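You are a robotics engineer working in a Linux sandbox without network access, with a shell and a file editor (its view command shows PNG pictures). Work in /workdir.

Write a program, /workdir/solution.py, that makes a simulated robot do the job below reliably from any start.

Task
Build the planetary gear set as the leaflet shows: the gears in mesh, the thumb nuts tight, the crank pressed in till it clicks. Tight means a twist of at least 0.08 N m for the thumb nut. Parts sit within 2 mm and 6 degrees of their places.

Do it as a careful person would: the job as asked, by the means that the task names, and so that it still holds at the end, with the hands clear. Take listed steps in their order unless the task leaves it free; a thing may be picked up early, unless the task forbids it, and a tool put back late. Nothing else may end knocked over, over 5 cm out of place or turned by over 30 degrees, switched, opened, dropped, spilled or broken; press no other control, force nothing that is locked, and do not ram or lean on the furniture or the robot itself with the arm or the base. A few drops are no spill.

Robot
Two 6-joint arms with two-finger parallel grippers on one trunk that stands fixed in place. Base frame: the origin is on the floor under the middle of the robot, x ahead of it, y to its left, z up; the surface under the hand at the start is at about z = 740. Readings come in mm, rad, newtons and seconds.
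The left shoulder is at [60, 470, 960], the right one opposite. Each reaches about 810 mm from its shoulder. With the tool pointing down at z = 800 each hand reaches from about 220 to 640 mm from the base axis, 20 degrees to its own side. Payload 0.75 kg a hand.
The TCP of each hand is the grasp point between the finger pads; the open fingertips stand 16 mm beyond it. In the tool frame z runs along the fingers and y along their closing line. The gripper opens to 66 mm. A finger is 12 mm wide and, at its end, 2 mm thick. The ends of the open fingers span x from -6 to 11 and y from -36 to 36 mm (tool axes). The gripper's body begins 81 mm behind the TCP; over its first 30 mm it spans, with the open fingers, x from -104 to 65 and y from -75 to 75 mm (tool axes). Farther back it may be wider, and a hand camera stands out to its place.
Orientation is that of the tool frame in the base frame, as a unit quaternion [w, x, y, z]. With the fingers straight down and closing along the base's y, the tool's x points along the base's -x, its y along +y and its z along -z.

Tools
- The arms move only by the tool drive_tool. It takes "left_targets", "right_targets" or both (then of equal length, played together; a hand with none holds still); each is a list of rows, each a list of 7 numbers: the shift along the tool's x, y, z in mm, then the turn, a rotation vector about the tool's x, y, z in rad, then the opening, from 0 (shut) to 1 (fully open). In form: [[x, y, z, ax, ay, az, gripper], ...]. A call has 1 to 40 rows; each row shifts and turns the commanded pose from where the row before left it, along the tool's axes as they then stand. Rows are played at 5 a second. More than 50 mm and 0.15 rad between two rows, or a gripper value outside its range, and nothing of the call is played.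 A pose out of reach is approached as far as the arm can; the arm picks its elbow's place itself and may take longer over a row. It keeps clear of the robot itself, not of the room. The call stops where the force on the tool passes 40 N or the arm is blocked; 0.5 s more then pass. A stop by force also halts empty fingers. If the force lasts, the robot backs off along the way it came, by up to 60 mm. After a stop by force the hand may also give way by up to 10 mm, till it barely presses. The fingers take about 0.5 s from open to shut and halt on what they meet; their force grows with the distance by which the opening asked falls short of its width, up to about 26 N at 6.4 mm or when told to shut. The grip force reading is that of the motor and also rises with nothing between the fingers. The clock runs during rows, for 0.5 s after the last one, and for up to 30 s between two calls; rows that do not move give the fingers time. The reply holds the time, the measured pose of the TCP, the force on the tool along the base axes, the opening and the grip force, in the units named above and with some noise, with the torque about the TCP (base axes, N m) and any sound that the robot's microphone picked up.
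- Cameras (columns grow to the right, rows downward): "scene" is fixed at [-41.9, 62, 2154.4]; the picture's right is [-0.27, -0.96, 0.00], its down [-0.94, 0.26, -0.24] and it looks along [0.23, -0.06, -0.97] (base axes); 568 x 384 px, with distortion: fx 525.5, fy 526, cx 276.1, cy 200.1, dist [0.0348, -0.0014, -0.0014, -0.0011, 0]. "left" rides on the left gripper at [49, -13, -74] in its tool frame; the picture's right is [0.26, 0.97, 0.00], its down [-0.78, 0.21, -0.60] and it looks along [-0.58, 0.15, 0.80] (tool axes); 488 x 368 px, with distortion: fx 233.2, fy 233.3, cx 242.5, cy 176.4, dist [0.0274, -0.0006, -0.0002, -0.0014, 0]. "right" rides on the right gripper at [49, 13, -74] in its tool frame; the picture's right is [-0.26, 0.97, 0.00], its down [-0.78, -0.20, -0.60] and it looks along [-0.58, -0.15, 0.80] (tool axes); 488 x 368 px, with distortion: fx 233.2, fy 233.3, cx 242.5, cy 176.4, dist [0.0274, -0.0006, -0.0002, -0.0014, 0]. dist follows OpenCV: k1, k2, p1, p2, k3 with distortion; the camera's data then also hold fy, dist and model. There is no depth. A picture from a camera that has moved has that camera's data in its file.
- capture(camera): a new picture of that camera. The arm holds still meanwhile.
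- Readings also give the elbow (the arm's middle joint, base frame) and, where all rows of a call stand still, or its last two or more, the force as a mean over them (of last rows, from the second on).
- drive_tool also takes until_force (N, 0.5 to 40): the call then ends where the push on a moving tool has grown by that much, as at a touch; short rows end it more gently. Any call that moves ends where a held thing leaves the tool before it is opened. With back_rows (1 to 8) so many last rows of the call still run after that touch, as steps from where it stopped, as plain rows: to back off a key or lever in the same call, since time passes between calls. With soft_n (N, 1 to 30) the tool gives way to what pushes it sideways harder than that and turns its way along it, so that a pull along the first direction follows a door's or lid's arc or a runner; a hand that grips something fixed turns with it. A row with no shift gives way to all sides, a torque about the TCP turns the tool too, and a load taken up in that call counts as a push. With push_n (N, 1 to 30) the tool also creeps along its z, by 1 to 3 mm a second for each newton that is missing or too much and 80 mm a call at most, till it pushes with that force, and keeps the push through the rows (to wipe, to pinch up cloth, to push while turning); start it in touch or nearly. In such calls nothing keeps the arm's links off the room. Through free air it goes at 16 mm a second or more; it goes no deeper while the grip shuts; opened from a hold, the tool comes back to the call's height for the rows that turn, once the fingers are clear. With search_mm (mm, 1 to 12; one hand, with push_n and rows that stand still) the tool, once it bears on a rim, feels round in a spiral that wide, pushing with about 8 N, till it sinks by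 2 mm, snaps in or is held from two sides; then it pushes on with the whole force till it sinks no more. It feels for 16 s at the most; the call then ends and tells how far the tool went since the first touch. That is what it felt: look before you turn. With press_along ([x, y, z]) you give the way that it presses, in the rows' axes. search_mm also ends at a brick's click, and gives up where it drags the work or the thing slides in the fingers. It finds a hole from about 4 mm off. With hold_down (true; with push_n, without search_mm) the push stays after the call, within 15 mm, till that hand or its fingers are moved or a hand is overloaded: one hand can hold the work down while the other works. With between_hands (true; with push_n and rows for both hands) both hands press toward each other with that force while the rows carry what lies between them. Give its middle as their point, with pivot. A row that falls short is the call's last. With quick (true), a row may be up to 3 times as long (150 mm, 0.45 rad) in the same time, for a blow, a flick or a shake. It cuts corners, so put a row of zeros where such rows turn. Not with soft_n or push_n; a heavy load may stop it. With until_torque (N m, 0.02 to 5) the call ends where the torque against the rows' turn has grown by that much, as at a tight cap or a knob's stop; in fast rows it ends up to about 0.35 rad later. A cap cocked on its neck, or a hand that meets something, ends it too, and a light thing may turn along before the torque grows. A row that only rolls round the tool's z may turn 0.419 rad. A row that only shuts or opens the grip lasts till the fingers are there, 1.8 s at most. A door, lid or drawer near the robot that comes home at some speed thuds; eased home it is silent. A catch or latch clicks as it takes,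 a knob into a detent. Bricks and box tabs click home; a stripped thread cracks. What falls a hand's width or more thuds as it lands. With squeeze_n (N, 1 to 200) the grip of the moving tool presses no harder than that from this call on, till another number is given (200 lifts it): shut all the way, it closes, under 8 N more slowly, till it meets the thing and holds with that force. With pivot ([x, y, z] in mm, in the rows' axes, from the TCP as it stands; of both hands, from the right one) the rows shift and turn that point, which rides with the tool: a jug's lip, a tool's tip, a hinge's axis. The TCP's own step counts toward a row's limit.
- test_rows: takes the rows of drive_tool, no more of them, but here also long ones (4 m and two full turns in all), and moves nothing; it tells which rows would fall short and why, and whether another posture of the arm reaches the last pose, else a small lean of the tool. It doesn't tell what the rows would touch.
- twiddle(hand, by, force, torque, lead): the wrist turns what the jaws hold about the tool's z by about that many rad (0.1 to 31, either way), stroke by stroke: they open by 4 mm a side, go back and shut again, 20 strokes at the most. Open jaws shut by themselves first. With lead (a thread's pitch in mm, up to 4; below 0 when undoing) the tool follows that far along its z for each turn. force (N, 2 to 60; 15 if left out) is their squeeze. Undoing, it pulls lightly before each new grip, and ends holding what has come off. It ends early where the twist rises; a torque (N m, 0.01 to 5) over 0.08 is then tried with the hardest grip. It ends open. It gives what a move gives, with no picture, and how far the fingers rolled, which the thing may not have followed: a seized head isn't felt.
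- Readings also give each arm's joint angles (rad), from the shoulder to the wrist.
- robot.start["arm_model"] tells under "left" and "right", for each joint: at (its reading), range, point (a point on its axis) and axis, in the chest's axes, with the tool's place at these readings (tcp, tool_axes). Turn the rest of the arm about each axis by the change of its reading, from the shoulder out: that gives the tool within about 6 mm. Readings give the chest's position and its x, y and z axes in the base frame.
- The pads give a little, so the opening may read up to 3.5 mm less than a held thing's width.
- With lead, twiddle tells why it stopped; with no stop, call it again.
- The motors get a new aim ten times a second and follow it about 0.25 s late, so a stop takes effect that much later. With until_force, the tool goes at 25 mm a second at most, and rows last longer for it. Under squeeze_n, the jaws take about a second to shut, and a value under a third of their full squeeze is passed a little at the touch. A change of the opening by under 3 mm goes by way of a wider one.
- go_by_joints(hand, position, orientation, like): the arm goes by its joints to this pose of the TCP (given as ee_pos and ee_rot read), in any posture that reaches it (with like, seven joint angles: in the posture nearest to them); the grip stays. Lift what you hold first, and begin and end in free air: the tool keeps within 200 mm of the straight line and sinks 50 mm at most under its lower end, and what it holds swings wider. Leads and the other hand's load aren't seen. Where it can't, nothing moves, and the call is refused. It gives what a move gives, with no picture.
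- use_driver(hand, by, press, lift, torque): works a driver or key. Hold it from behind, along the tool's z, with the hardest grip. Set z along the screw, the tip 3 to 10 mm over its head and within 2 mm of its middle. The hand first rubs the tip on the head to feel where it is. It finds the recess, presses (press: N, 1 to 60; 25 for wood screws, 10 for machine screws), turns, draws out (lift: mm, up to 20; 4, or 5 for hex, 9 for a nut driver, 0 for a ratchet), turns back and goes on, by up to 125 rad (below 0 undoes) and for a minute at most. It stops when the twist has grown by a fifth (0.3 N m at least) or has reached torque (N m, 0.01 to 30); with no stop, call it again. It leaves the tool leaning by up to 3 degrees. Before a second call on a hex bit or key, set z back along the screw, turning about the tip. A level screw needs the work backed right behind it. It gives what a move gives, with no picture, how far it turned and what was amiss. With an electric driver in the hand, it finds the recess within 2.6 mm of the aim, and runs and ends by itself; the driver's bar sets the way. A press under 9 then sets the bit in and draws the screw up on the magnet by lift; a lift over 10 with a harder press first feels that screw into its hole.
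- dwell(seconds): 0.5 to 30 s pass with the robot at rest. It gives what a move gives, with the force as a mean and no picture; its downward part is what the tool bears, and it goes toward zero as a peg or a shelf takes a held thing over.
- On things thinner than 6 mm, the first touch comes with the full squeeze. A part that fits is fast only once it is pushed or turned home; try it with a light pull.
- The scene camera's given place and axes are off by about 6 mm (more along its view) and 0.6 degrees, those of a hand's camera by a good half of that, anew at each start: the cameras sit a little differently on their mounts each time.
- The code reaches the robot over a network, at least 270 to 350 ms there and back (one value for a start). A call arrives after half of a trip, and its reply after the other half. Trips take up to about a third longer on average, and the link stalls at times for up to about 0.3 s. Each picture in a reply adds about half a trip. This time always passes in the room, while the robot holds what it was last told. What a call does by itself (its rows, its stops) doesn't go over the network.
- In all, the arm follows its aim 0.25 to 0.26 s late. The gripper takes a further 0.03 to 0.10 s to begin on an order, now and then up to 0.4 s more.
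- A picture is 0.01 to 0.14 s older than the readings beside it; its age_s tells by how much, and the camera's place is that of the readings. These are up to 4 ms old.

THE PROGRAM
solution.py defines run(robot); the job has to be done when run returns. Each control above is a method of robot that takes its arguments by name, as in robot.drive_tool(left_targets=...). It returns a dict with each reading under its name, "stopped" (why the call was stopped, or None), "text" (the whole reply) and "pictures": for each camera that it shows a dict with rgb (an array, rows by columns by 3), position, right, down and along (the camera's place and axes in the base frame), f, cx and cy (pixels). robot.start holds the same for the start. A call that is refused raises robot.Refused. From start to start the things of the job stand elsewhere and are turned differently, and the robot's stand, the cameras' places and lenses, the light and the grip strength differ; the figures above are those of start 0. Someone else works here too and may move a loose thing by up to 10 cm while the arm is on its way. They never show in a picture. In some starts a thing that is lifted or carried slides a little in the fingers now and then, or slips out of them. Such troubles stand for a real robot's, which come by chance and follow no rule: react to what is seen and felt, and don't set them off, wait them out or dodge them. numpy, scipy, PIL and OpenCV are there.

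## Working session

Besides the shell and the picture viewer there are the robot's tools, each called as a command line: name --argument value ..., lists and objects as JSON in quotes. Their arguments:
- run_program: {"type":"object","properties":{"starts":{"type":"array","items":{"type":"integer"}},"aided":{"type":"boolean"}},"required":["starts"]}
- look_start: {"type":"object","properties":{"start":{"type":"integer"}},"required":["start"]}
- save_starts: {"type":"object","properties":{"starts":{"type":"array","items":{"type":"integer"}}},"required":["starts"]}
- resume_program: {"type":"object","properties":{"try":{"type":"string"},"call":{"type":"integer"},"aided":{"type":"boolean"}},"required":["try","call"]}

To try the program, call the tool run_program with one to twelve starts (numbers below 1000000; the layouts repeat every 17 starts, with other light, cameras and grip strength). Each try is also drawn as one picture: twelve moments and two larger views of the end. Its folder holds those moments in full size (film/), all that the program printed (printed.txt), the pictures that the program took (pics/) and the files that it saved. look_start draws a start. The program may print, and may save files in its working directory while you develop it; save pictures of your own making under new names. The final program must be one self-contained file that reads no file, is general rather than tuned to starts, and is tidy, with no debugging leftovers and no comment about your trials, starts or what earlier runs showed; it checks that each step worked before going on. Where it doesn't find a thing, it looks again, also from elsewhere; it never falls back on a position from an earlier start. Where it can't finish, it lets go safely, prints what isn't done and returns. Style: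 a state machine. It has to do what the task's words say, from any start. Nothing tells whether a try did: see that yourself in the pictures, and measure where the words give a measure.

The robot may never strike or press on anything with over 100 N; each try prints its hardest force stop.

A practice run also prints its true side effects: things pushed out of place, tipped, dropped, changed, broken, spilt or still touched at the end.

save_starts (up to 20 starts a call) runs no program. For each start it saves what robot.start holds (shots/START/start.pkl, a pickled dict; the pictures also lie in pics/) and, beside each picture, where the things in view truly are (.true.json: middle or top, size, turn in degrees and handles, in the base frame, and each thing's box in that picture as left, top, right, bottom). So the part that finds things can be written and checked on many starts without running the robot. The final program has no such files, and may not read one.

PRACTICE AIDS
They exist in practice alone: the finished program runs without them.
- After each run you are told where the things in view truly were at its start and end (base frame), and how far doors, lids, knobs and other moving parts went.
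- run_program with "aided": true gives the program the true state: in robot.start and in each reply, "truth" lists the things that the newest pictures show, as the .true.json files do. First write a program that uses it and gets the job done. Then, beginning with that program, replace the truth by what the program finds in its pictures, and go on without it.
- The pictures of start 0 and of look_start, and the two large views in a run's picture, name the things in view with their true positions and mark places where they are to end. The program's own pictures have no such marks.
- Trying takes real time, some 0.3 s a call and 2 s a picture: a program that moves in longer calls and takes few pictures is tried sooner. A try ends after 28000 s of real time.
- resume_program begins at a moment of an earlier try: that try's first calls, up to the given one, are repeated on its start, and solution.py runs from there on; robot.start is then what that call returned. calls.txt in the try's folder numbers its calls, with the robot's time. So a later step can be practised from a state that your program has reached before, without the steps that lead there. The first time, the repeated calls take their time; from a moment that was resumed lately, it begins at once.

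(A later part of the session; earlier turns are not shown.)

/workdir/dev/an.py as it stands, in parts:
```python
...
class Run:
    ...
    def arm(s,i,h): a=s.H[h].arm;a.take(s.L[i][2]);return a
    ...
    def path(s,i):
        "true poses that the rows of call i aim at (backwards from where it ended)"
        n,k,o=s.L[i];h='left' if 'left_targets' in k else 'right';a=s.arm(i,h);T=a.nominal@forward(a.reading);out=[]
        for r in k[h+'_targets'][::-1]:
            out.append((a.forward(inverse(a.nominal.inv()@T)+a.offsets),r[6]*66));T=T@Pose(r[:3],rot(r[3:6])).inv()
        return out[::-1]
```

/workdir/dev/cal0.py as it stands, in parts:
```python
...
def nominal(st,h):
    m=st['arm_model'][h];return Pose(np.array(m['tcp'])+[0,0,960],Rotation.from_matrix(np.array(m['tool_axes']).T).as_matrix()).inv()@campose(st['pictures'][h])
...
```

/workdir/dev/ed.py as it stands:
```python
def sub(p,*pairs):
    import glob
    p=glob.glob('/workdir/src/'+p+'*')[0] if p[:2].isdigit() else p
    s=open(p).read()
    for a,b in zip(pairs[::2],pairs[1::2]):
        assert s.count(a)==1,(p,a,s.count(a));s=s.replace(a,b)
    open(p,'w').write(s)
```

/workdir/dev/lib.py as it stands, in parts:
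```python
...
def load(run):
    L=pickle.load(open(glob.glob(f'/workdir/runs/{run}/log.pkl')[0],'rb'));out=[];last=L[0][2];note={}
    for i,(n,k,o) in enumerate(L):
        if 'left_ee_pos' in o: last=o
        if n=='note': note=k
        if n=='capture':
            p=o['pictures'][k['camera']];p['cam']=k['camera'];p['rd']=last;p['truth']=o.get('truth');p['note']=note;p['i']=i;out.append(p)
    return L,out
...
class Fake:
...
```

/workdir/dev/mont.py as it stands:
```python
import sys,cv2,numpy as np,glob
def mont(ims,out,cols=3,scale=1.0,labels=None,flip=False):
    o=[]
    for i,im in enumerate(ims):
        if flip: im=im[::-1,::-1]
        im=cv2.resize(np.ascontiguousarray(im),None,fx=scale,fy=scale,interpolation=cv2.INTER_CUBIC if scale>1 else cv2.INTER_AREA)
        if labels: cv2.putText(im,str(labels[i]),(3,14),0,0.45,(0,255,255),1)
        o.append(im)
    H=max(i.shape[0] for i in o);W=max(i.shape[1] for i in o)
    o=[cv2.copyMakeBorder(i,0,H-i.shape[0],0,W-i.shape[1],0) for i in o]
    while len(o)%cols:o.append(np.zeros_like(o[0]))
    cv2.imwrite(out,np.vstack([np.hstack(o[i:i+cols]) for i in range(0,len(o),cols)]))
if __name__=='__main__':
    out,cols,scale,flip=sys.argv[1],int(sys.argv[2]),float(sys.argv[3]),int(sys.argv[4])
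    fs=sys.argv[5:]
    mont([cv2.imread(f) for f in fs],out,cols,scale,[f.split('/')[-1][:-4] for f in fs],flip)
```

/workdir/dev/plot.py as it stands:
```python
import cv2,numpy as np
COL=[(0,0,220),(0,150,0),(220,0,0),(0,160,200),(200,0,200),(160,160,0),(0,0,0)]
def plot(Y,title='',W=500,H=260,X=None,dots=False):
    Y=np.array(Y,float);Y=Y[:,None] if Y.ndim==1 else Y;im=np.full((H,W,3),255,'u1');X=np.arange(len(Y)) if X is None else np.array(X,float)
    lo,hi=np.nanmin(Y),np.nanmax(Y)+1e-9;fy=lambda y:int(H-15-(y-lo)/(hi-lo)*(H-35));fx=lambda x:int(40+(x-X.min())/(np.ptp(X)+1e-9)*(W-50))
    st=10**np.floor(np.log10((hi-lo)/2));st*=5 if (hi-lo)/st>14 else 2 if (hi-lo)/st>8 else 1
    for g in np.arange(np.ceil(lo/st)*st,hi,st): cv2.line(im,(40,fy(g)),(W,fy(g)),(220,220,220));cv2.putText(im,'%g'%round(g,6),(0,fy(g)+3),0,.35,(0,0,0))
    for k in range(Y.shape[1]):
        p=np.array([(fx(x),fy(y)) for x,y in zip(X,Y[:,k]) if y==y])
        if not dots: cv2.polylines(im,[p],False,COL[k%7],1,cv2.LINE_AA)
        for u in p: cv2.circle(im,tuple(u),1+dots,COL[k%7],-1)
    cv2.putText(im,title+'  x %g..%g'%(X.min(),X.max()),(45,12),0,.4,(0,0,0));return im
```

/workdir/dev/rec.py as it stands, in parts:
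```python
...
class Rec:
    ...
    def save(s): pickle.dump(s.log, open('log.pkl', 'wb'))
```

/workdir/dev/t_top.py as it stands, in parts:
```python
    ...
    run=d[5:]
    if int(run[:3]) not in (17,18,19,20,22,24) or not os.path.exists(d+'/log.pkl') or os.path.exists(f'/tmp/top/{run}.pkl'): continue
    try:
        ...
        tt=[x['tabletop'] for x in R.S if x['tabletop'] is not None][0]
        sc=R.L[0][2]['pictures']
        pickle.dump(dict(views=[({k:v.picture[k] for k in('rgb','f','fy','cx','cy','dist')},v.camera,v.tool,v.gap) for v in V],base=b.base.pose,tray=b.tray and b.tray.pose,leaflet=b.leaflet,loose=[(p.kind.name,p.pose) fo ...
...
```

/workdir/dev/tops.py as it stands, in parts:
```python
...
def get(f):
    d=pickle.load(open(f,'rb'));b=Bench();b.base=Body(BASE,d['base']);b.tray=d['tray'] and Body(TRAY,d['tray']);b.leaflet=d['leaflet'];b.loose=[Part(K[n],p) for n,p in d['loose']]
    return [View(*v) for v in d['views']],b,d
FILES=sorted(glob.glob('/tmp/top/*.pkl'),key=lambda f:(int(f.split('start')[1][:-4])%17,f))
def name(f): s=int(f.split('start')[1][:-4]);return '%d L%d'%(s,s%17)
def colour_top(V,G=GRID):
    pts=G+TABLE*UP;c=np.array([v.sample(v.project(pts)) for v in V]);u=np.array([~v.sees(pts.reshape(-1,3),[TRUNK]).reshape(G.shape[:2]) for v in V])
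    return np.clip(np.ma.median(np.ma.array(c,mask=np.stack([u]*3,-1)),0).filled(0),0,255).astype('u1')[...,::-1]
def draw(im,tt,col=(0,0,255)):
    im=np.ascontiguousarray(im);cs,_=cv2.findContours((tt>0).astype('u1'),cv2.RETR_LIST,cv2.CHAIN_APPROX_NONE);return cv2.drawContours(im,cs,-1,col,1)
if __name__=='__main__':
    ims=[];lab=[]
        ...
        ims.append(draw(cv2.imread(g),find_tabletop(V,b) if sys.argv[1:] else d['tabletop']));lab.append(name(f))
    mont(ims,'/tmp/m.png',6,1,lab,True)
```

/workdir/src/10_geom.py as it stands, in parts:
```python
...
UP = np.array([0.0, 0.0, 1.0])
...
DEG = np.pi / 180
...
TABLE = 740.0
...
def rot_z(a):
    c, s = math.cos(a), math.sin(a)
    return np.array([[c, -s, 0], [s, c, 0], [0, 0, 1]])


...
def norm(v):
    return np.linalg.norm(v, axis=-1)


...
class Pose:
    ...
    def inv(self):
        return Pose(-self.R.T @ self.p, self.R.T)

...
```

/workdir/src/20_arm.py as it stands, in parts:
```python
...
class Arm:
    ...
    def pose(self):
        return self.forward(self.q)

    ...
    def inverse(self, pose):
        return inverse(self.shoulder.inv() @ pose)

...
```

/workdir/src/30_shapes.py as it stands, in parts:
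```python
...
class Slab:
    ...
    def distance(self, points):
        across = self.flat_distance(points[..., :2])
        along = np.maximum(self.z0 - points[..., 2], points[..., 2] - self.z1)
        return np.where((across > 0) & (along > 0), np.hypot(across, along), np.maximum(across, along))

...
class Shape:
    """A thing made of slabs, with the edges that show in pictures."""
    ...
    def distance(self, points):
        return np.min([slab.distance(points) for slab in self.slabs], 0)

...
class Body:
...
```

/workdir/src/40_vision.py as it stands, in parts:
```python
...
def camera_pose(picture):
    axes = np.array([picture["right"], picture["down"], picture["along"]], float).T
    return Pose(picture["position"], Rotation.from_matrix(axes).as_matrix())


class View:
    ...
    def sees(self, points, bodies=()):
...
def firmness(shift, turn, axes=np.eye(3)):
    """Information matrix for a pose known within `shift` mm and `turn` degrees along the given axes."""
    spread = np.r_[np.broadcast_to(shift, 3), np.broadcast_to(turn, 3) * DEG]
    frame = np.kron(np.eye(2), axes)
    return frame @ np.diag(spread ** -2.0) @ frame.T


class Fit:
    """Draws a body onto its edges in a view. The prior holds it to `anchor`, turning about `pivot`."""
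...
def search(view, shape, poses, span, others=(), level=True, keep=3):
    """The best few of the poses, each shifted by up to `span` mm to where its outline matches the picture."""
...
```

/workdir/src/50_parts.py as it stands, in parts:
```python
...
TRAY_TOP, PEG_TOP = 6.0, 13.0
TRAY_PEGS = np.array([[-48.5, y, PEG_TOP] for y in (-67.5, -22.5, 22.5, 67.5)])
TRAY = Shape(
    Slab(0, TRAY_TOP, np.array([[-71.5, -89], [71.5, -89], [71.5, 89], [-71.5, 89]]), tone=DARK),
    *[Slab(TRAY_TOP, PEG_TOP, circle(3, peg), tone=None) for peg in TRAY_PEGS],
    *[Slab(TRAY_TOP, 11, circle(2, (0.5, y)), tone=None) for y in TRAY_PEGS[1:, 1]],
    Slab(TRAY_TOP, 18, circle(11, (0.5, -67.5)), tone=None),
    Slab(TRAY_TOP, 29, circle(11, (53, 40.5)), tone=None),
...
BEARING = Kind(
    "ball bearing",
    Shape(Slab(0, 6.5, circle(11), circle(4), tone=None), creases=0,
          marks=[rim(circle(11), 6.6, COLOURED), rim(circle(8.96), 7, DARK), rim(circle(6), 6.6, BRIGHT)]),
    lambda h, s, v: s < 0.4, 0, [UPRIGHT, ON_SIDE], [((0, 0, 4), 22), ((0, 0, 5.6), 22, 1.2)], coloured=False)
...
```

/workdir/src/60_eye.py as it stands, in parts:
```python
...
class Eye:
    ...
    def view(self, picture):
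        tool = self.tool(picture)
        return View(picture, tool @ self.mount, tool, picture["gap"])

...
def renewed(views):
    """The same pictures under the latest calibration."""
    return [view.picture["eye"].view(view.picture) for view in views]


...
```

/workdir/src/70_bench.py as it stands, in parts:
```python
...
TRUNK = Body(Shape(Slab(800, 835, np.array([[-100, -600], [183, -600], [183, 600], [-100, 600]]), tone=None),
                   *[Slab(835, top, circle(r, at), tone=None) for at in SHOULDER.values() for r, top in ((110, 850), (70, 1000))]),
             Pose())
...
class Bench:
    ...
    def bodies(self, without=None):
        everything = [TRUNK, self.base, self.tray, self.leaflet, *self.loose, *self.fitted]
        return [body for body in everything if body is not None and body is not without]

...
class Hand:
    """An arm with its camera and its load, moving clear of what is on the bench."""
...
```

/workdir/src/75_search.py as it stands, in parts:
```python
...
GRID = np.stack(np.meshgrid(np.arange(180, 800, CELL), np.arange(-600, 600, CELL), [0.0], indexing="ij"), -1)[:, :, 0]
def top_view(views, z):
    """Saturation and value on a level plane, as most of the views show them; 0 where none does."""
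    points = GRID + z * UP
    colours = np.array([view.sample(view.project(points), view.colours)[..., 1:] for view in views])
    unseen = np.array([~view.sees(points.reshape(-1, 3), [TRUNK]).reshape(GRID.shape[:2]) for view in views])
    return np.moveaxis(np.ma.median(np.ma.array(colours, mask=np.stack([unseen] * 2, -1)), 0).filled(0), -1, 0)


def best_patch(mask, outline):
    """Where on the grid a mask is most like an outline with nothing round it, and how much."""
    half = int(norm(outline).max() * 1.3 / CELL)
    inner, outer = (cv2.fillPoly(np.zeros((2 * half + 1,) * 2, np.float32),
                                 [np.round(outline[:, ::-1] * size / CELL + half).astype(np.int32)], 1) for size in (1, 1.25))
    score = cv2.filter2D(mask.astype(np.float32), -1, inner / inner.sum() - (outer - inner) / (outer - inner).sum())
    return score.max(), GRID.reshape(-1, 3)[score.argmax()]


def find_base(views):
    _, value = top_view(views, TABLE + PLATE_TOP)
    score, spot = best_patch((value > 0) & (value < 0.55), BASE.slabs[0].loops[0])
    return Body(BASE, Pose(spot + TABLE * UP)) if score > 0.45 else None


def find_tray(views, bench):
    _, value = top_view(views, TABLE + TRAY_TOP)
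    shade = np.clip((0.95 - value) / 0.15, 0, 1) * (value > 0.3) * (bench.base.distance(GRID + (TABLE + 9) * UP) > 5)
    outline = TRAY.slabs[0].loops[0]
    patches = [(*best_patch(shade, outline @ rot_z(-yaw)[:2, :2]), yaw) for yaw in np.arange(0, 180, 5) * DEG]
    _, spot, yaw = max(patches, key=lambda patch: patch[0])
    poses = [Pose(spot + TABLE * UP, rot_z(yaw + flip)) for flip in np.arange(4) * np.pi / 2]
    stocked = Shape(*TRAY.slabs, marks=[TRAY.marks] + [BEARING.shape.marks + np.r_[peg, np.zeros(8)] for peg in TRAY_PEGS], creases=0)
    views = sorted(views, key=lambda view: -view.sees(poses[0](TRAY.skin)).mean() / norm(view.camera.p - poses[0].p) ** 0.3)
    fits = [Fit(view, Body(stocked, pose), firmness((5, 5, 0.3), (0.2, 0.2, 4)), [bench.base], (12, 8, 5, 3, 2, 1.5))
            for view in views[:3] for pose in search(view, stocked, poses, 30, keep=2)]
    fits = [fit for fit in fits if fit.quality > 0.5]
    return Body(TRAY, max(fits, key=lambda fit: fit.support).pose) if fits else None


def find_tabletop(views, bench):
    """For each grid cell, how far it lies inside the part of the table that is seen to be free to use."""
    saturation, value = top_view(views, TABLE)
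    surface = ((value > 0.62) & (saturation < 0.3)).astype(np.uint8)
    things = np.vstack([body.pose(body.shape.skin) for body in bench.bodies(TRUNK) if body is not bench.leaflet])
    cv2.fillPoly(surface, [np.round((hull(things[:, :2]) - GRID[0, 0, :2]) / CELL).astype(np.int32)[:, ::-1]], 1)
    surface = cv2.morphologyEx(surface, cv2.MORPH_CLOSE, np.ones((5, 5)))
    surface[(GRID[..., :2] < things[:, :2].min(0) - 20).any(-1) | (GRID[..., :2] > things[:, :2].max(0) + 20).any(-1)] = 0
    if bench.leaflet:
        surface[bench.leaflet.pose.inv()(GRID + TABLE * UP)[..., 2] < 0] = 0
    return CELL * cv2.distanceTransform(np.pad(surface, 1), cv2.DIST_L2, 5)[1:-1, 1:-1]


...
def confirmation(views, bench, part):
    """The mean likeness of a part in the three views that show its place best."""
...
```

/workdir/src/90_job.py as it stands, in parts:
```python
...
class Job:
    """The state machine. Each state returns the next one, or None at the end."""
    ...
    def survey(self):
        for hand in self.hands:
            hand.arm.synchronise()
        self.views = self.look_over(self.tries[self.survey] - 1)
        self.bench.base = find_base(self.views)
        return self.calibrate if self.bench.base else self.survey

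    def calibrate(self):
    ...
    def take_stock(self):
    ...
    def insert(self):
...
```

```bash
cd /workdir && cat > dev/t_final.py <<'E'
"replays survey..take_stock of a final-build run from its pictures (needs shots/START/start.pkl)"
import sys,json; sys.path.insert(0,'dev')
from tops import *
def replay(run):
    r=Fake();r.start=pickle.load(open('shots/%s/start.pkl'%run.split('start')[1],'rb'));j=Job(r);E={h.side:h.eye for h in j.hands};V=[]
    for f in sorted(glob.glob(f'runs/{run}/pics/*.png')):
        n,side=os.path.basename(f)[:-4].split('_')
        if int(n)==0 or side not in E: continue
        p=json.load(open(f[:-3]+'json'));p['rgb']=cv2.imread(f)[...,::-1].copy();e=E[side]
        V.append(e.view(dict(p,n=n,eye=e,gap=66.,reading=inverse(e.arm.nominal.inv()@camera_pose(p)@e.stated.inv()))))
    b=j.bench;j.views=V[:18];rest=V[18:];b.base=find_base(j.views);look=Hand.look;Hand.look=lambda s,*a:renewed([rest.pop(0)])[0];j.calibrate();j.take_stock();Hand.look=look
    return j,renewed(V)
if __name__=='__main__':
    run=sys.argv[1];j,V=replay(run);b=j.bench;V=V[:30]
    for p in b.loose: print(p.kind.name,p.middle,p.pose.R[2,2].round(2),round(confirmation(V,b,p),2))
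    pickle.dump(dict(views=[({k:v.picture[k] for k in('rgb','f','fy','cx','cy','dist')},v.camera,v.tool,v.gap) for v in V],base=b.base.pose,tray=b.tray and b.tray.pose,leaflet=b.leaflet,loose=[(p.kind.name,p.pose) for p in b.loose],tabletop=j.tabletop,start=j.robot.start['pictures']),open(f'/tmp/top/{run}.pkl','wb'))
    mont([draw(colour_top(V),j.tabletop)],'/tmp/m.png',1,4,None,True)
E
export OMP_NUM_THREADS=1; ls runs/025_start104/pics | head -4; time python dev/t_final.py 025_start104
```

```text
000_left.json
000_left.png
000_right.json
000_right.png
planet gear [457.99 -47.88 751.53] 1.0 0.79
guide roller [390.09 -15.91 750.43] 1.0 0.8
crank [463.53 272.54 749.77] 0.01 0.79
spider plate [ 437.55 -295.28  744.43] 1.0 0.87
sun gear [605.   219.16 763.4 ] 1.0 0.67
guide roller [349.79 165.6  750.43] 1.0 0.86
planet gear [ 523.44 -242.03  751.53] 1.0 0.8
guide roller [394.99 357.61 750.43] 1.0 0.88
planet gear [423.92 272.9  751.55] 1.0 0.77
ring gear [620.7  -97.06 746.98] 1.0 0.69
thumb nut [403.87 159.18 746.98] 1.0 0.9
thumb nut [335.5    9.03 746.97] 1.0 0.87
ball bearing [505.93 276.7  743.51] 1.0 0.48
ball bearing [507.49 317.33 743.51] 1.0 0.5
ball bearing [507.   363.64 743.51] 1.0 0.45
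spacer sleeve [552.43 375.92 752.79] 1.0 0.84
spacer sleeve [679.12 135.59 752.78] 1.0 0.8
thumb nut [680.53 281.09 747.04] 1.0 0.8
spacer sleeve [667.57 215.77 752.78] 1.0 0.78
real	1m40.332s
user	1m29.138s
sys	0m2.359s
```

View /tmp/m.png

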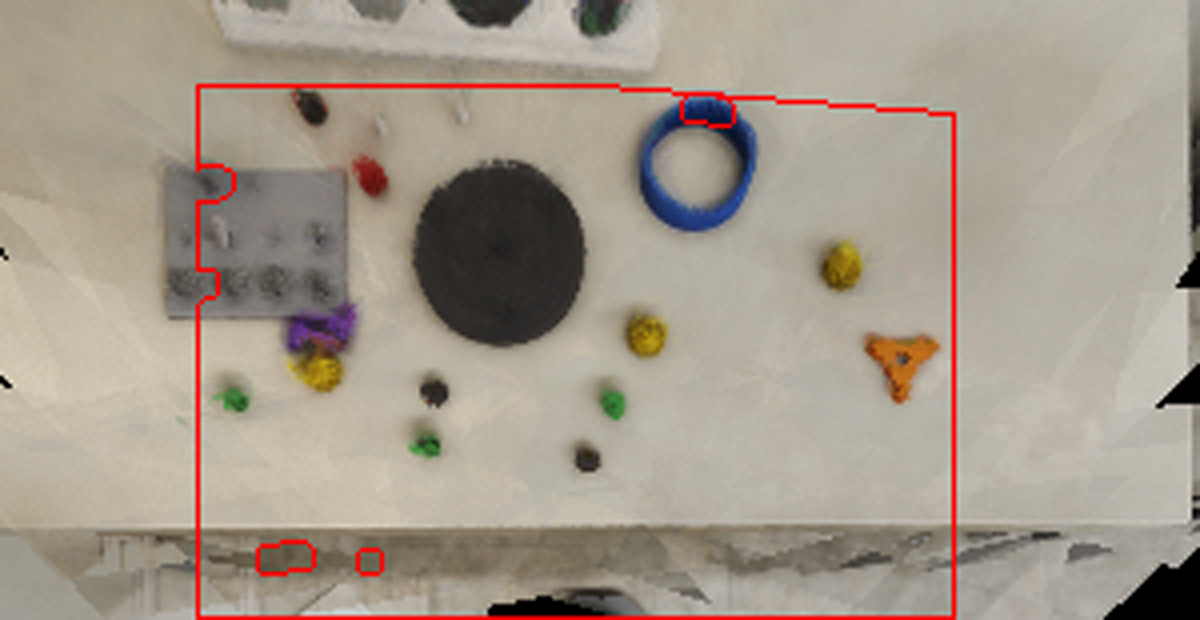

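```bash
cd /workdir && cat > /tmp/t.py <<'E'
import sys; sys.path.insert(0,'dev')
from tops import *
import lib
for f in (FILES[int(sys.argv[1])::2]):
    V,b,d=get(f);bench=b;views=V
    _, value = top_view(views, TABLE + TRAY_TOP)
    shade = np.clip((0.95 - value) / 0.15, 0, 1) * (value > 0.3) * (bench.base.distance(GRID + (TABLE + 9) * UP) > 5)
    outline = TRAY.slabs[0].loops[0]
    patches = [(*best_patch(shade, outline @ rot_z(-yaw)[:2, :2]), yaw) for yaw in np.arange(0, 180, 5) * DEG]
    sc, spot, yaw = max(patches, key=lambda patch: patch[0])
    sh2=shade*(norm(GRID-spot)>130)
    sc2,spot2,_=max([(*best_patch(sh2, outline @ rot_z(-yaw)[:2, :2]), yaw) for yaw in np.arange(0, 180, 5) * DEG], key=lambda patch: patch[0])
    poses = [Pose(spot + TABLE * UP, rot_z(yaw + flip)) for flip in np.arange(4) * np.pi / 2]
    stocked = Shape(*TRAY.slabs, marks=[TRAY.marks] + [BEARING.shape.marks + np.r_[peg, np.zeros(8)] for peg in TRAY_PEGS], creases=0)
    views = sorted(views, key=lambda view: -view.sees(poses[0](TRAY.skin)).mean() / norm(view.camera.p - poses[0].p) ** 0.3)
    fits = [Fit(view, Body(stocked, pose), firmness((5, 5, 0.3), (0.2, 0.2, 4)), [bench.base], (12, 8, 5, 3, 2, 1.5))
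            for view in views[:3] for pose in search(view, stocked, poses, 30, keep=2)]
    cv2.imwrite(f.replace('.pkl','_shade.png'),shade*255)
    print(name(f),b.tray and b.tray.pose.p[:2].round(),'%.2f'%sc,spot[:2],'2nd %.2f'%sc2,spot2[:2],' '.join('%.2f/%d'%(x.quality,x.support) for x in fits),flush=True)
E
export OMP_NUM_THREADS=1; (python /tmp/t.py 0 > /tmp/o0 & python /tmp/t.py 1 >/tmp/o1; wait); cat /tmp/o0 /tmp/o1 | sort -k2V
```

```text
51 L0 [454. 290.] 0.64 [452. 292.] 2nd 0.52 [796. -40.] 0.77/741 0.41/424 0.83/626 0.39/287 0.88/585 0.21/175
68 L0 [455. 290.] 0.76 [452. 292.] 2nd 0.50 [180. 268.] 0.70/664 0.40/417 0.88/507 0.33/304 0.79/576 0.37/354
34 L0 [455. 291.] 0.72 [452. 292.] 2nd 0.51 [180. 272.] 0.74/674 0.35/357 0.86/591 0.31/289 0.81/592 0.32/258
34 L0 [458. 288.] 0.74 [456. 288.] 2nd 0.49 [180. 272.] 0.72/666 0.34/346 0.86/593 0.31/286 0.81/602 0.33/261
18 L1 [500. 292.] 0.77 [500. 292.] 2nd 0.57 [ 784. -136.] 0.82/889 0.43/477 0.84/845 0.42/347 0.84/845 0.47/349
69 L1 [501. 292.] 0.78 [500. 292.] 2nd 0.54 [ 796. -168.] 0.75/817 0.40/438 0.83/794 0.30/252 0.78/768 0.38/284
104 L2 [199. -41.] 0.56 [180. -32.] 2nd 0.58 [180. 160.] 0.33/129 0.20/100 0.54/118 0.31/112 0.51/124 0.28/98
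70 L2 [549. 338.] 0.67 [548. 340.] 2nd 0.56 [180. 152.] 0.76/826 0.41/450 0.72/665 0.41/433 0.80/870 0.44/484
53 L2 [549. 339.] 0.65 [548. 340.] 2nd 0.55 [180. -88.] 0.75/816 0.40/445 0.76/822 0.40/440 0.75/637 0.37/378
36 L2 [550. 340.] 0.64 [548. 340.] 2nd 0.60 [180. 156.] 0.75/820 0.38/417 0.74/664 0.40/422 0.76/830 0.41/454
71 L3 [351. 250.] 0.68 [352. 248.] 2nd 0.45 [700. -16.] 0.82/564 0.39/317 0.84/825 0.42/283 0.79/634 0.41/336
54 L3 [351. 250.] 0.69 [352. 248.] 2nd 0.42 [704. -20.] 0.76/523 0.37/309 0.83/811 0.40/272 0.74/580 0.41/336
37 L3 [351. 251.] 0.63 [352. 248.] 2nd 0.44 [704. -24.] 0.81/556 0.38/313 0.84/832 0.43/284 0.81/637 0.44/365
38 L4 [498. 238.] 0.66 [500. 240.] 2nd 0.59 [ 792. -272.] 0.85/891 0.33/348 0.78/848 0.39/434 0.42/201 0.45/208
55 L4 [498. 238.] 0.66 [500. 240.] 2nd 0.59 [ 792. -272.] 0.87/887 0.32/338 0.76/824 0.39/428 0.40/203 0.84/787
72 L4 [498. 238.] 0.71 [500. 236.] 2nd 0.58 [ 792. -276.] 0.80/811 0.27/280 0.73/797 0.40/438 0.43/210 0.42/360
73 L5 [454. 283.] 0.67 [464. 308.] 2nd 0.52 [796.  80.] 0.64/634 0.34/352 0.52/331 0.22/161 0.40/287 0.16/107
56 L5 [455. 283.] 0.70 [468. 308.] 2nd 0.49 [796.  80.] 0.62/586 0.32/354 0.30/187 0.58/342 0.42/316 0.19/124
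39 L5 [455. 283.] 0.72 [468. 304.] 2nd 0.45 [796.  72.] 0.63/579 0.27/283 0.18/101 0.27/235 0.24/153 0.31/297
74 L6 [527. 229.] 0.77 [524. 228.] 2nd 0.44 [788. -60.] 0.80/837 0.35/358 0.76/826 0.44/485 0.80/689 0.42/425
57 L6 [527. 229.] 0.79 [524. 228.] 2nd 0.48 [780. -68.] 0.87/907 0.41/408 0.81/878 0.48/531 0.81/787 0.42/436
41 L7 [425. 329.] 0.67 [428. 328.] 2nd 0.44 [788. 192.] 0.73/769 0.41/444 0.72/606 0.38/387 0.80/735 0.45/298
75 L7 [425. 330.] 0.78 [424. 328.] 2nd 0.42 [736. 228.] 0.73/770 0.40/435 0.67/579 0.36/367 0.76/727 0.43/277
58 L7 [426. 330.] 0.67 [428. 328.] 2nd 0.44 [788. 192.] 0.72/778 0.44/481 0.78/628 0.40/395 0.80/711 0.40/177
76 L8 [430. 224.] 0.77 [432. 228.] 2nd 0.53 [796.  -4.] 0.83/662 0.32/292 0.75/616 0.35/347 0.66/496 0.36/310
59 L8 [430. 224.] 0.78 [432. 228.] 2nd 0.55 [796.  -4.] 0.71/604 0.38/391 0.84/619 0.32/239 0.67/504 0.37/318
25 L8 [431. 224.] 0.75 [432. 228.] 2nd 0.55 [796.   0.] 0.73/612 0.37/379 0.76/563 0.31/247 0.64/495 0.34/326
43 L9 [457. 187.] 0.74 [460. 188.] 2nd 0.50 [796. -44.] 0.73/793 0.42/471 0.75/755 0.16/101 0.40/155 0.19/166
77 L9 [457. 187.] 0.75 [456. 188.] 2nd 0.52 [796. -44.] 0.73/784 0.40/440 0.79/793 0.46/322 0.67/236 0.24/136
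60 L9 [457. 187.] 0.75 [460. 184.] 2nd 0.53 [796. -44.] 0.74/810 0.42/469 0.81/806 0.48/336 0.84/600 0.51/366
43 L9 [458. 188.] 0.75 [460. 188.] 2nd 0.48 [796. -44.] 0.71/772 0.42/465 0.76/758 0.17/112 0.66/225 0.19/109
78 L10 [435. 235.] 0.75 [436. 236.] 2nd 0.50 [ 720. -148.] 0.83/639 0.34/307 0.63/498 0.31/306 0.77/578 0.34/269
44 L10 [436. 234.] 0.72 [436. 236.] 2nd 0.53 [ 720. -148.] 0.82/636 0.33/314 0.76/611 0.35/335 0.79/223 0.25/220
61 L10 [436. 235.] 0.69 [436. 236.] 2nd 0.56 [ 724. -148.] 0.75/617 0.37/363 0.80/573 0.28/223 0.75/211 0.24/212
28 L11 [462. 259.] 0.75 [460. 260.] 2nd 0.38 [720.  -4.] 0.68/602 0.34/345 0.76/615 0.34/335 0.78/568 0.18/145
62 L11 [462. 259.] 0.79 [460. 260.] 2nd 0.39 [740. 104.] 0.68/719 0.37/402 0.73/511 0.33/300 0.80/545 0.21/166
79 L11 [462. 260.] 0.78 [460. 260.] 2nd 0.38 [740. 104.] 0.71/703 0.40/417 0.84/628 0.24/192 0.77/565 0.35/327
29 L12 [466. 211.] 0.74 [460. 212.] 2nd 0.52 [ 796. -260.] 0.73/791 0.43/473 0.76/755 0.43/304 0.80/438 0.45/373
80 L12 [466. 211.] 0.77 [464. 212.] 2nd 0.51 [ 780. -228.] 0.72/787 0.40/446 0.76/761 0.42/290 0.82/575 0.29/237
47 L13 [490. 267.] 0.77 [488. 268.] 2nd 0.60 [ 788. -152.] 0.73/706 0.35/365 0.76/701 0.24/158 0.80/812 0.38/321
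64 L13 [490. 268.] 0.74 [488. 268.] 2nd 0.57 [ 784. -148.] 0.70/710 0.36/381 0.74/649 0.35/218 0.77/706 0.36/369
65 L14 [445. 190.] 0.73 [448. 192.] 2nd 0.43 [ 796. -176.] 0.76/828 0.46/506 0.87/859 0.59/325 0.85/298 0.23/204
48 L14 [445. 190.] 0.78 [444. 192.] 2nd 0.46 [ 796. -172.] 0.76/818 0.45/499 0.86/843 0.56/320 0.86/328 0.29/259
32 L15 [464. 219.] 0.66 [468. 240.] 2nd 0.39 [352. 596.] 0.73/525 0.36/314 0.86/431 0.23/206 0.76/669 0.37/384
66 L15 [465. 218.] 0.67 [468. 240.] 2nd 0.38 [ 720. -216.] 0.65/516 0.27/271 0.88/319 0.26/236 0.74/704 0.38/392
50 L16 [630. 292.] 0.60 [624. 292.] 2nd 0.44 [ 188. -444.] 0.77/822 0.41/441 0.82/896 0.48/537 0.79/844 0.46/496
33 L16 [631. 292.] 0.82 [628. 292.] 2nd 0.39 [180. 120.] 0.77/829 0.39/423 0.65/710 0.42/464 0.72/786 0.46/508
67 L16 [631. 292.] 0.84 [628. 292.] 2nd 0.40 [180. -96.] 0.79/842 0.39/420 0.79/864 0.47/525 0.73/776 0.45/482
33 L16 [631. 293.] 0.82 [628. 292.] 2nd 0.41 [220. 444.] 0.76/821 0.40/441 0.66/718 0.41/456 0.72/785 0.45/498[ WARN:0@6.248] global loadsave.cpp:1063 imwrite_ Unsupported depth image for selected encoder is fallbacked to CV_8U.
[ WARN:0@6.858] global loadsave.cpp:1063 imwrite_ Unsupported depth image for selected encoder is fallbacked to CV_8U.
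```

```bash
cd /workdir && cp -r src /tmp/src_bak5 && cat dev/ed.py && cat > /tmp/e.py <<'E'
import sys; sys.path.insert(0,'dev')
from ed import sub
sub('75','''    score = cv2.filter2D(mask.astype(np.float32), -1, inner / inner.sum() - (outer - inner) / (outer - inner).sum())
''','''    pattern = inner / inner.sum() - (outer - inner) / (outer - inner).sum()
    score = cv2.filter2D(mask.astype(np.float32), -1, pattern, borderType=cv2.BORDER_CONSTANT)
''','''    fits = [fit for fit in fits if fit.quality > 0.5]
    return Body(TRAY''','''    fits = [fit for fit in fits if fit.quality > 0.5 and fit.support > 300]
    return Body(TRAY''','''    things = np.vstack([body.pose(body.shape.skin) for body in bench.bodies(TRUNK) if body is not bench.leaflet])
''','''    certain = [part for part in bench.loose if confirmation(views, bench, part) > (0.5 if part.kind.coloured else 0.7)]
    things = np.vstack([body.pose(body.shape.skin) for body in [bench.base, *certain]])
''')
E
python /tmp/e.py; export OMP_NUM_THREADS=1; (python /tmp/t.py 0 > /tmp/o0 & python /tmp/t.py 1 >/tmp/o1; wait) 2>/dev/null; cat /tmp/o0 /tmp/o1 | sort -k2V | cut -c1-95 | awk 'NR%2==1 || /L2 |L16 /'
```

```text
def sub(p,*pairs):
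    import glob
    p=glob.glob('/workdir/src/'+p+'*')[0] if p[:2].isdigit() else p
    s=open(p).read()
    for a,b in zip(pairs[::2],pairs[1::2]):
        assert s.count(a)==1,(p,a,s.count(a));s=s.replace(a,b)
    open(p,'w').write(s)
51 L0 [454. 290.] 0.64 [452. 292.] 2nd 0.56 [732. -68.] 0.77/741 0.41/424 0.83/626 0.39/287 0.8
34 L0 [455. 291.] 0.72 [452. 292.] 2nd 0.58 [732. -68.] 0.74/674 0.35/357 0.86/591 0.31/289 0.8
18 L1 [500. 292.] 0.77 [500. 292.] 2nd 0.46 [ 728. -124.] 0.82/889 0.43/477 0.84/845 0.42/347 0
104 L2 [199. -41.] 0.50 [552. 372.] 2nd 0.45 [640. -80.] 0.21/237 0.32/286 0.16/178 0.23/256 0.
70 L2 [549. 338.] 0.67 [548. 340.] 2nd 0.54 [252. 508.] 0.76/826 0.41/450 0.72/665 0.41/433 0.8
53 L2 [549. 339.] 0.65 [548. 340.] 2nd 0.49 [244. 504.] 0.75/816 0.40/445 0.76/822 0.40/440 0.7
36 L2 [550. 340.] 0.64 [548. 340.] 2nd 0.52 [244. 504.] 0.75/820 0.38/417 0.74/664 0.40/422 0.7
71 L3 [351. 250.] 0.68 [352. 248.] 2nd 0.50 [708. -20.] 0.82/564 0.39/317 0.84/825 0.42/283 0.7
37 L3 [351. 251.] 0.63 [352. 248.] 2nd 0.49 [708. -24.] 0.81/556 0.38/313 0.84/832 0.43/284 0.8
55 L4 [498. 238.] 0.66 [500. 240.] 2nd 0.51 [724. 100.] 0.87/887 0.32/338 0.76/824 0.39/428 0.4
73 L5 [454. 283.] 0.67 [464. 308.] 2nd 0.54 [744.  20.] 0.64/634 0.34/352 0.52/331 0.22/161 0.4
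39 L5 [455. 283.] 0.72 [468. 304.] 2nd 0.57 [732.  28.] 0.63/579 0.27/283 0.18/101 0.27/235 0.2
57 L6 [527. 229.] 0.79 [524. 228.] 2nd 0.44 [728. -52.] 0.87/907 0.41/408 0.81/878 0.48/531 0.8
75 L7 [425. 330.] 0.78 [424. 328.] 2nd 0.53 [740. 120.] 0.73/770 0.40/435 0.67/579 0.36/367 0.7
76 L8 [430. 224.] 0.77 [432. 228.] 2nd 0.51 [748. -60.] 0.83/662 0.32/292 0.75/616 0.35/347 0.6
25 L8 [431. 224.] 0.75 [432. 228.] 2nd 0.54 [748. -60.] 0.73/612 0.37/379 0.76/563 0.31/247 0.6
77 L9 [457. 187.] 0.75 [456. 188.] 2nd 0.48 [760. -96.] 0.73/784 0.40/440 0.79/793 0.46/322 0.6
43 L9 [458. 188.] 0.75 [460. 188.] 2nd 0.46 [ 748. -100.] 0.71/772 0.42/465 0.76/758 0.17/112 0
44 L10 [436. 234.] 0.72 [436. 236.] 2nd 0.68 [ 724. -148.] 0.82/636 0.33/314 0.76/611 0.35/335 
28 L11 [462. 259.] 0.75 [460. 260.] 2nd 0.55 [724.  -4.] 0.68/602 0.34/345 0.76/615 0.34/335 0.
79 L11 [462. 260.] 0.78 [460. 260.] 2nd 0.51 [724. -16.] 0.71/703 0.40/417 0.84/628 0.24/192 0.
80 L12 [466. 211.] 0.77 [464. 212.] 2nd 0.57 [ 736. -208.] 0.72/787 0.40/446 0.76/761 0.42/290 
64 L13 [490. 268.] 0.74 [488. 268.] 2nd 0.45 [236. 336.] 0.70/710 0.36/381 0.74/649 0.35/218 0.
48 L14 [445. 190.] 0.78 [444. 192.] 2nd 0.47 [736. 216.] 0.76/818 0.45/499 0.86/843 0.56/320 0.
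66 L15 [465. 218.] 0.67 [468. 240.] 2nd 0.56 [ 724. -216.] 0.65/516 0.27/271 0.88/319 0.26/236 
50 L16 [630. 292.] 0.60 [624. 292.] 2nd 0.48 [240. 404.] 0.77/822 0.41/441 0.82/896 0.48/537 0.
33 L16 [631. 292.] 0.82 [628. 292.] 2nd 0.49 [232. 416.] 0.77/829 0.39/423 0.65/710 0.42/464 0.
67 L16 [631. 292.] 0.84 [628. 292.] 2nd 0.51 [236. 488.] 0.79/842 0.39/420 0.79/864 0.47/525 0.
33 L16 [631. 293.] 0.82 [628. 292.] 2nd 0.53 [232. 444.] 0.76/821 0.40/441 0.66/718 0.41/456 0.
```

```bash
cd /workdir && export OMP_NUM_THREADS=1; (python dev/t_final.py 025_start104 > /tmp/o0; cp /tmp/m.png /tmp/m104.png); cat /tmp/o0; time python dev/tops.py new
```

```text
planet gear [457.99 -47.88 751.53] 1.0 0.79
guide roller [390.09 -15.91 750.43] 1.0 0.8
crank [463.53 272.54 749.77] 0.01 0.79
spider plate [ 437.55 -295.28  744.43] 1.0 0.87
sun gear [605.   219.16 763.4 ] 1.0 0.67
guide roller [349.79 165.6  750.43] 1.0 0.86
planet gear [ 523.44 -242.03  751.53] 1.0 0.8
guide roller [394.99 357.61 750.43] 1.0 0.88
planet gear [423.92 272.9  751.55] 1.0 0.77
ring gear [620.7  -97.06 746.98] 1.0 0.69
thumb nut [403.87 159.18 746.98] 1.0 0.9
thumb nut [335.5    9.03 746.97] 1.0 0.87
ball bearing [505.93 276.7  743.51] 1.0 0.48
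ball bearing [507.49 317.33 743.51] 1.0 0.5
ball bearing [507.   363.64 743.51] 1.0 0.45
spacer sleeve [552.43 375.92 752.79] 1.0 0.84
spacer sleeve [679.12 135.59 752.78] 1.0 0.8
thumb nut [680.53 281.09 747.04] 1.0 0.8
spacer sleeve [667.57 215.77 752.78] 1.0 0.78
real	6m31.154s
user	6m2.922s
sys	0m2.395s
```

View /tmp/m.png

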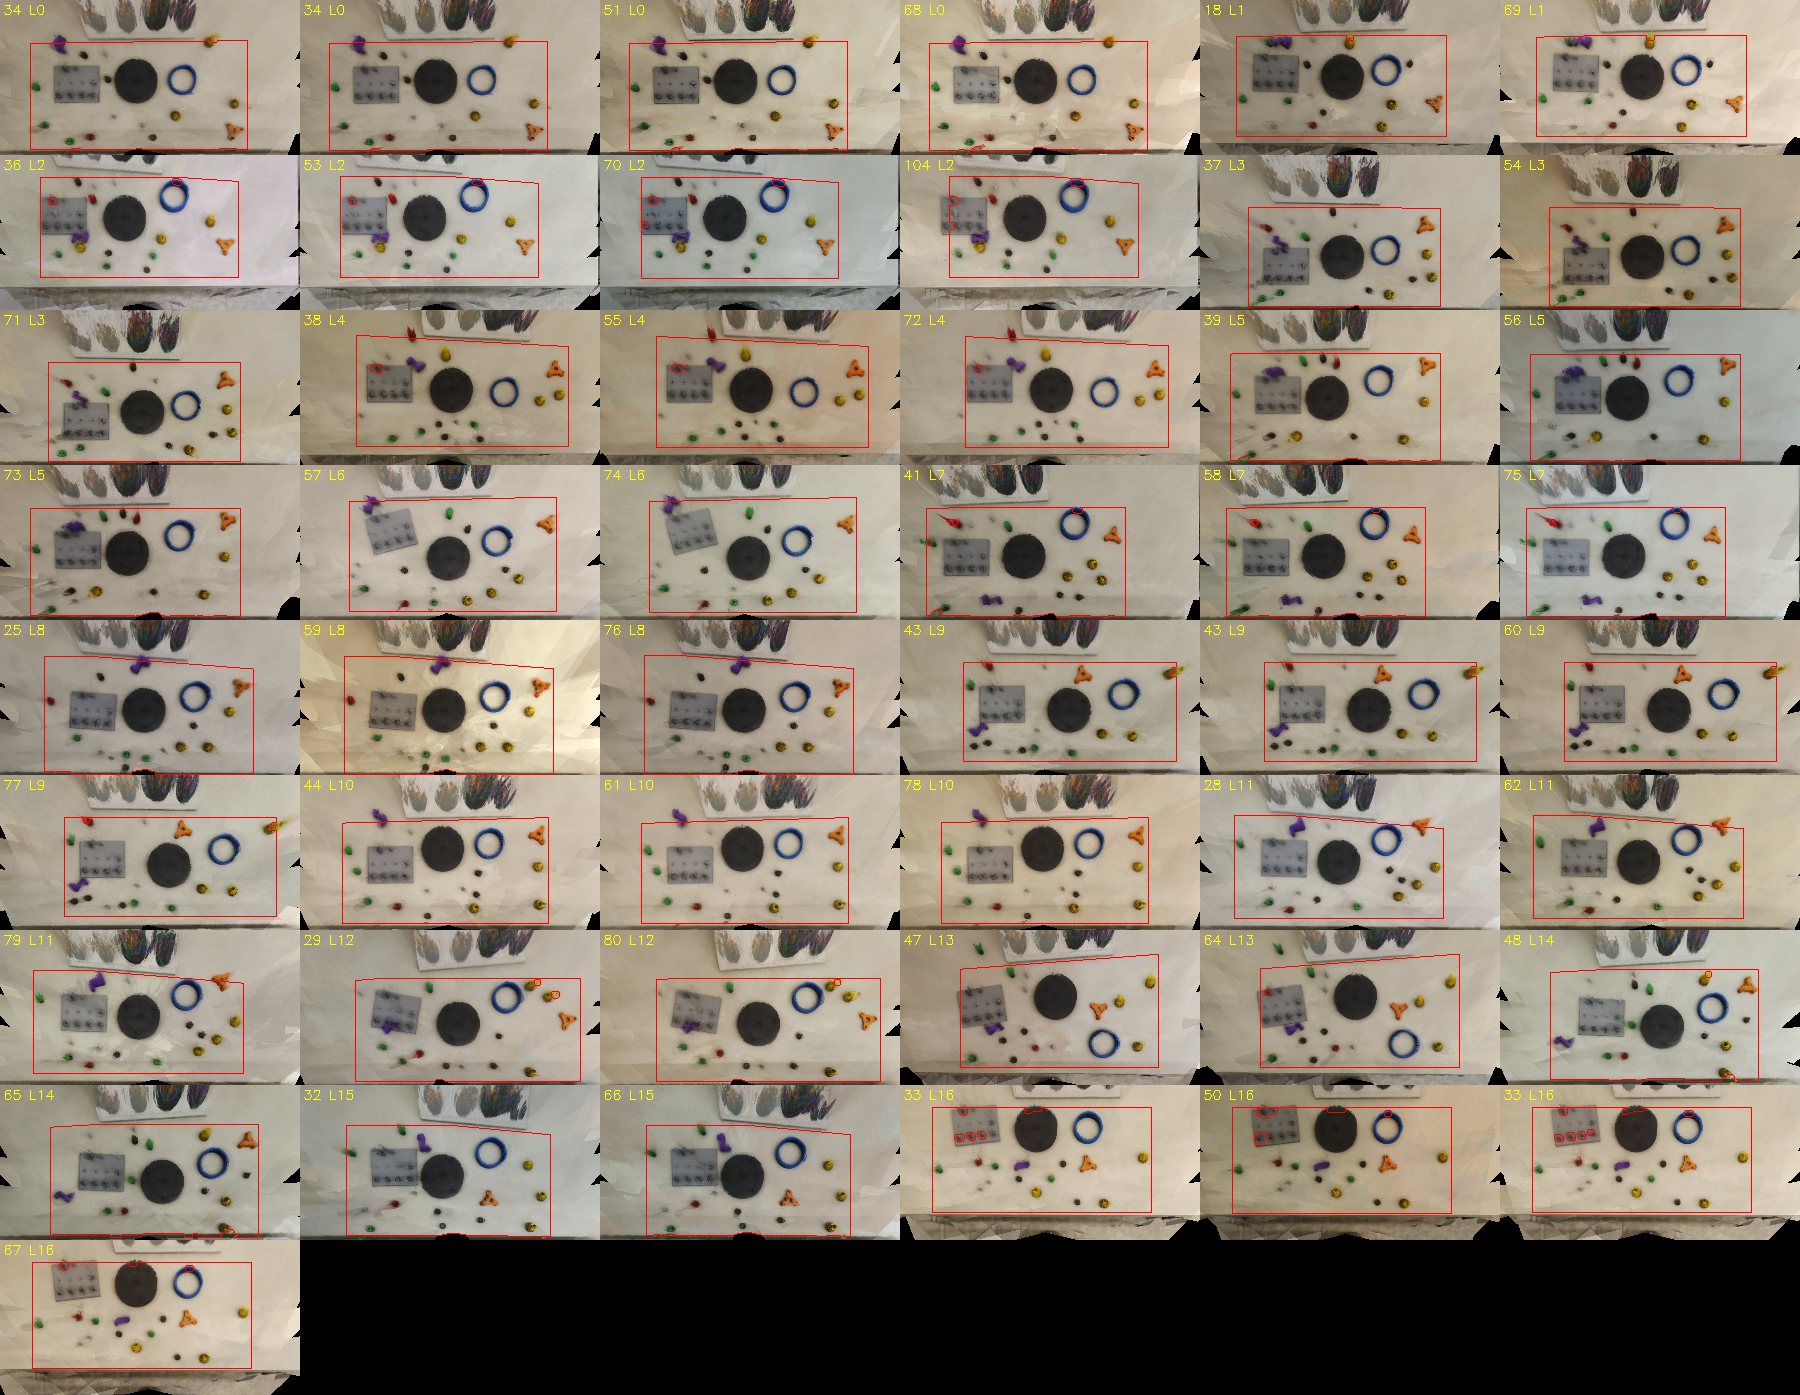

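```bash
cd /workdir && cat > /tmp/t2.py <<'E'
import sys; sys.path.insert(0,'dev')
from tops import *
for f in (FILES[int(sys.argv[1])::2]):
    V,b,d=get(f)
    np.save(f[:-4]+'_sv.npy',np.array([top_view(V, TABLE + TRAY_TOP),top_view(V[:18], TABLE + TRAY_TOP)]))
E
export OMP_NUM_THREADS=1; (python /tmp/t2.py 0 & python /tmp/t2.py 1; wait)
cat > /tmp/t3.py <<'E'
import sys; sys.path.insert(0,'dev')
from tops import *
ims=[];lab=[]
for f in FILES:
    if name(f).split()[0] not in '104 50 44 73 66 59 36 34 38'.split(): continue
    s,v=np.load(f[:-4]+'_sv.npy')[0]
    for m in (np.clip((0.95-v)/.15,0,1)*(v>.3), np.clip((0.92-v*(1-s))/.15,0,1)*(v>.3),np.clip(s/.25,0,1)):
        ims.append(np.dstack([(m*255).astype('u1')]*3));lab.append(name(f))
mont(ims,'/tmp/m.png',6,1,lab,True)
E
python /tmp/t3.py
```

```text
(no output)
```

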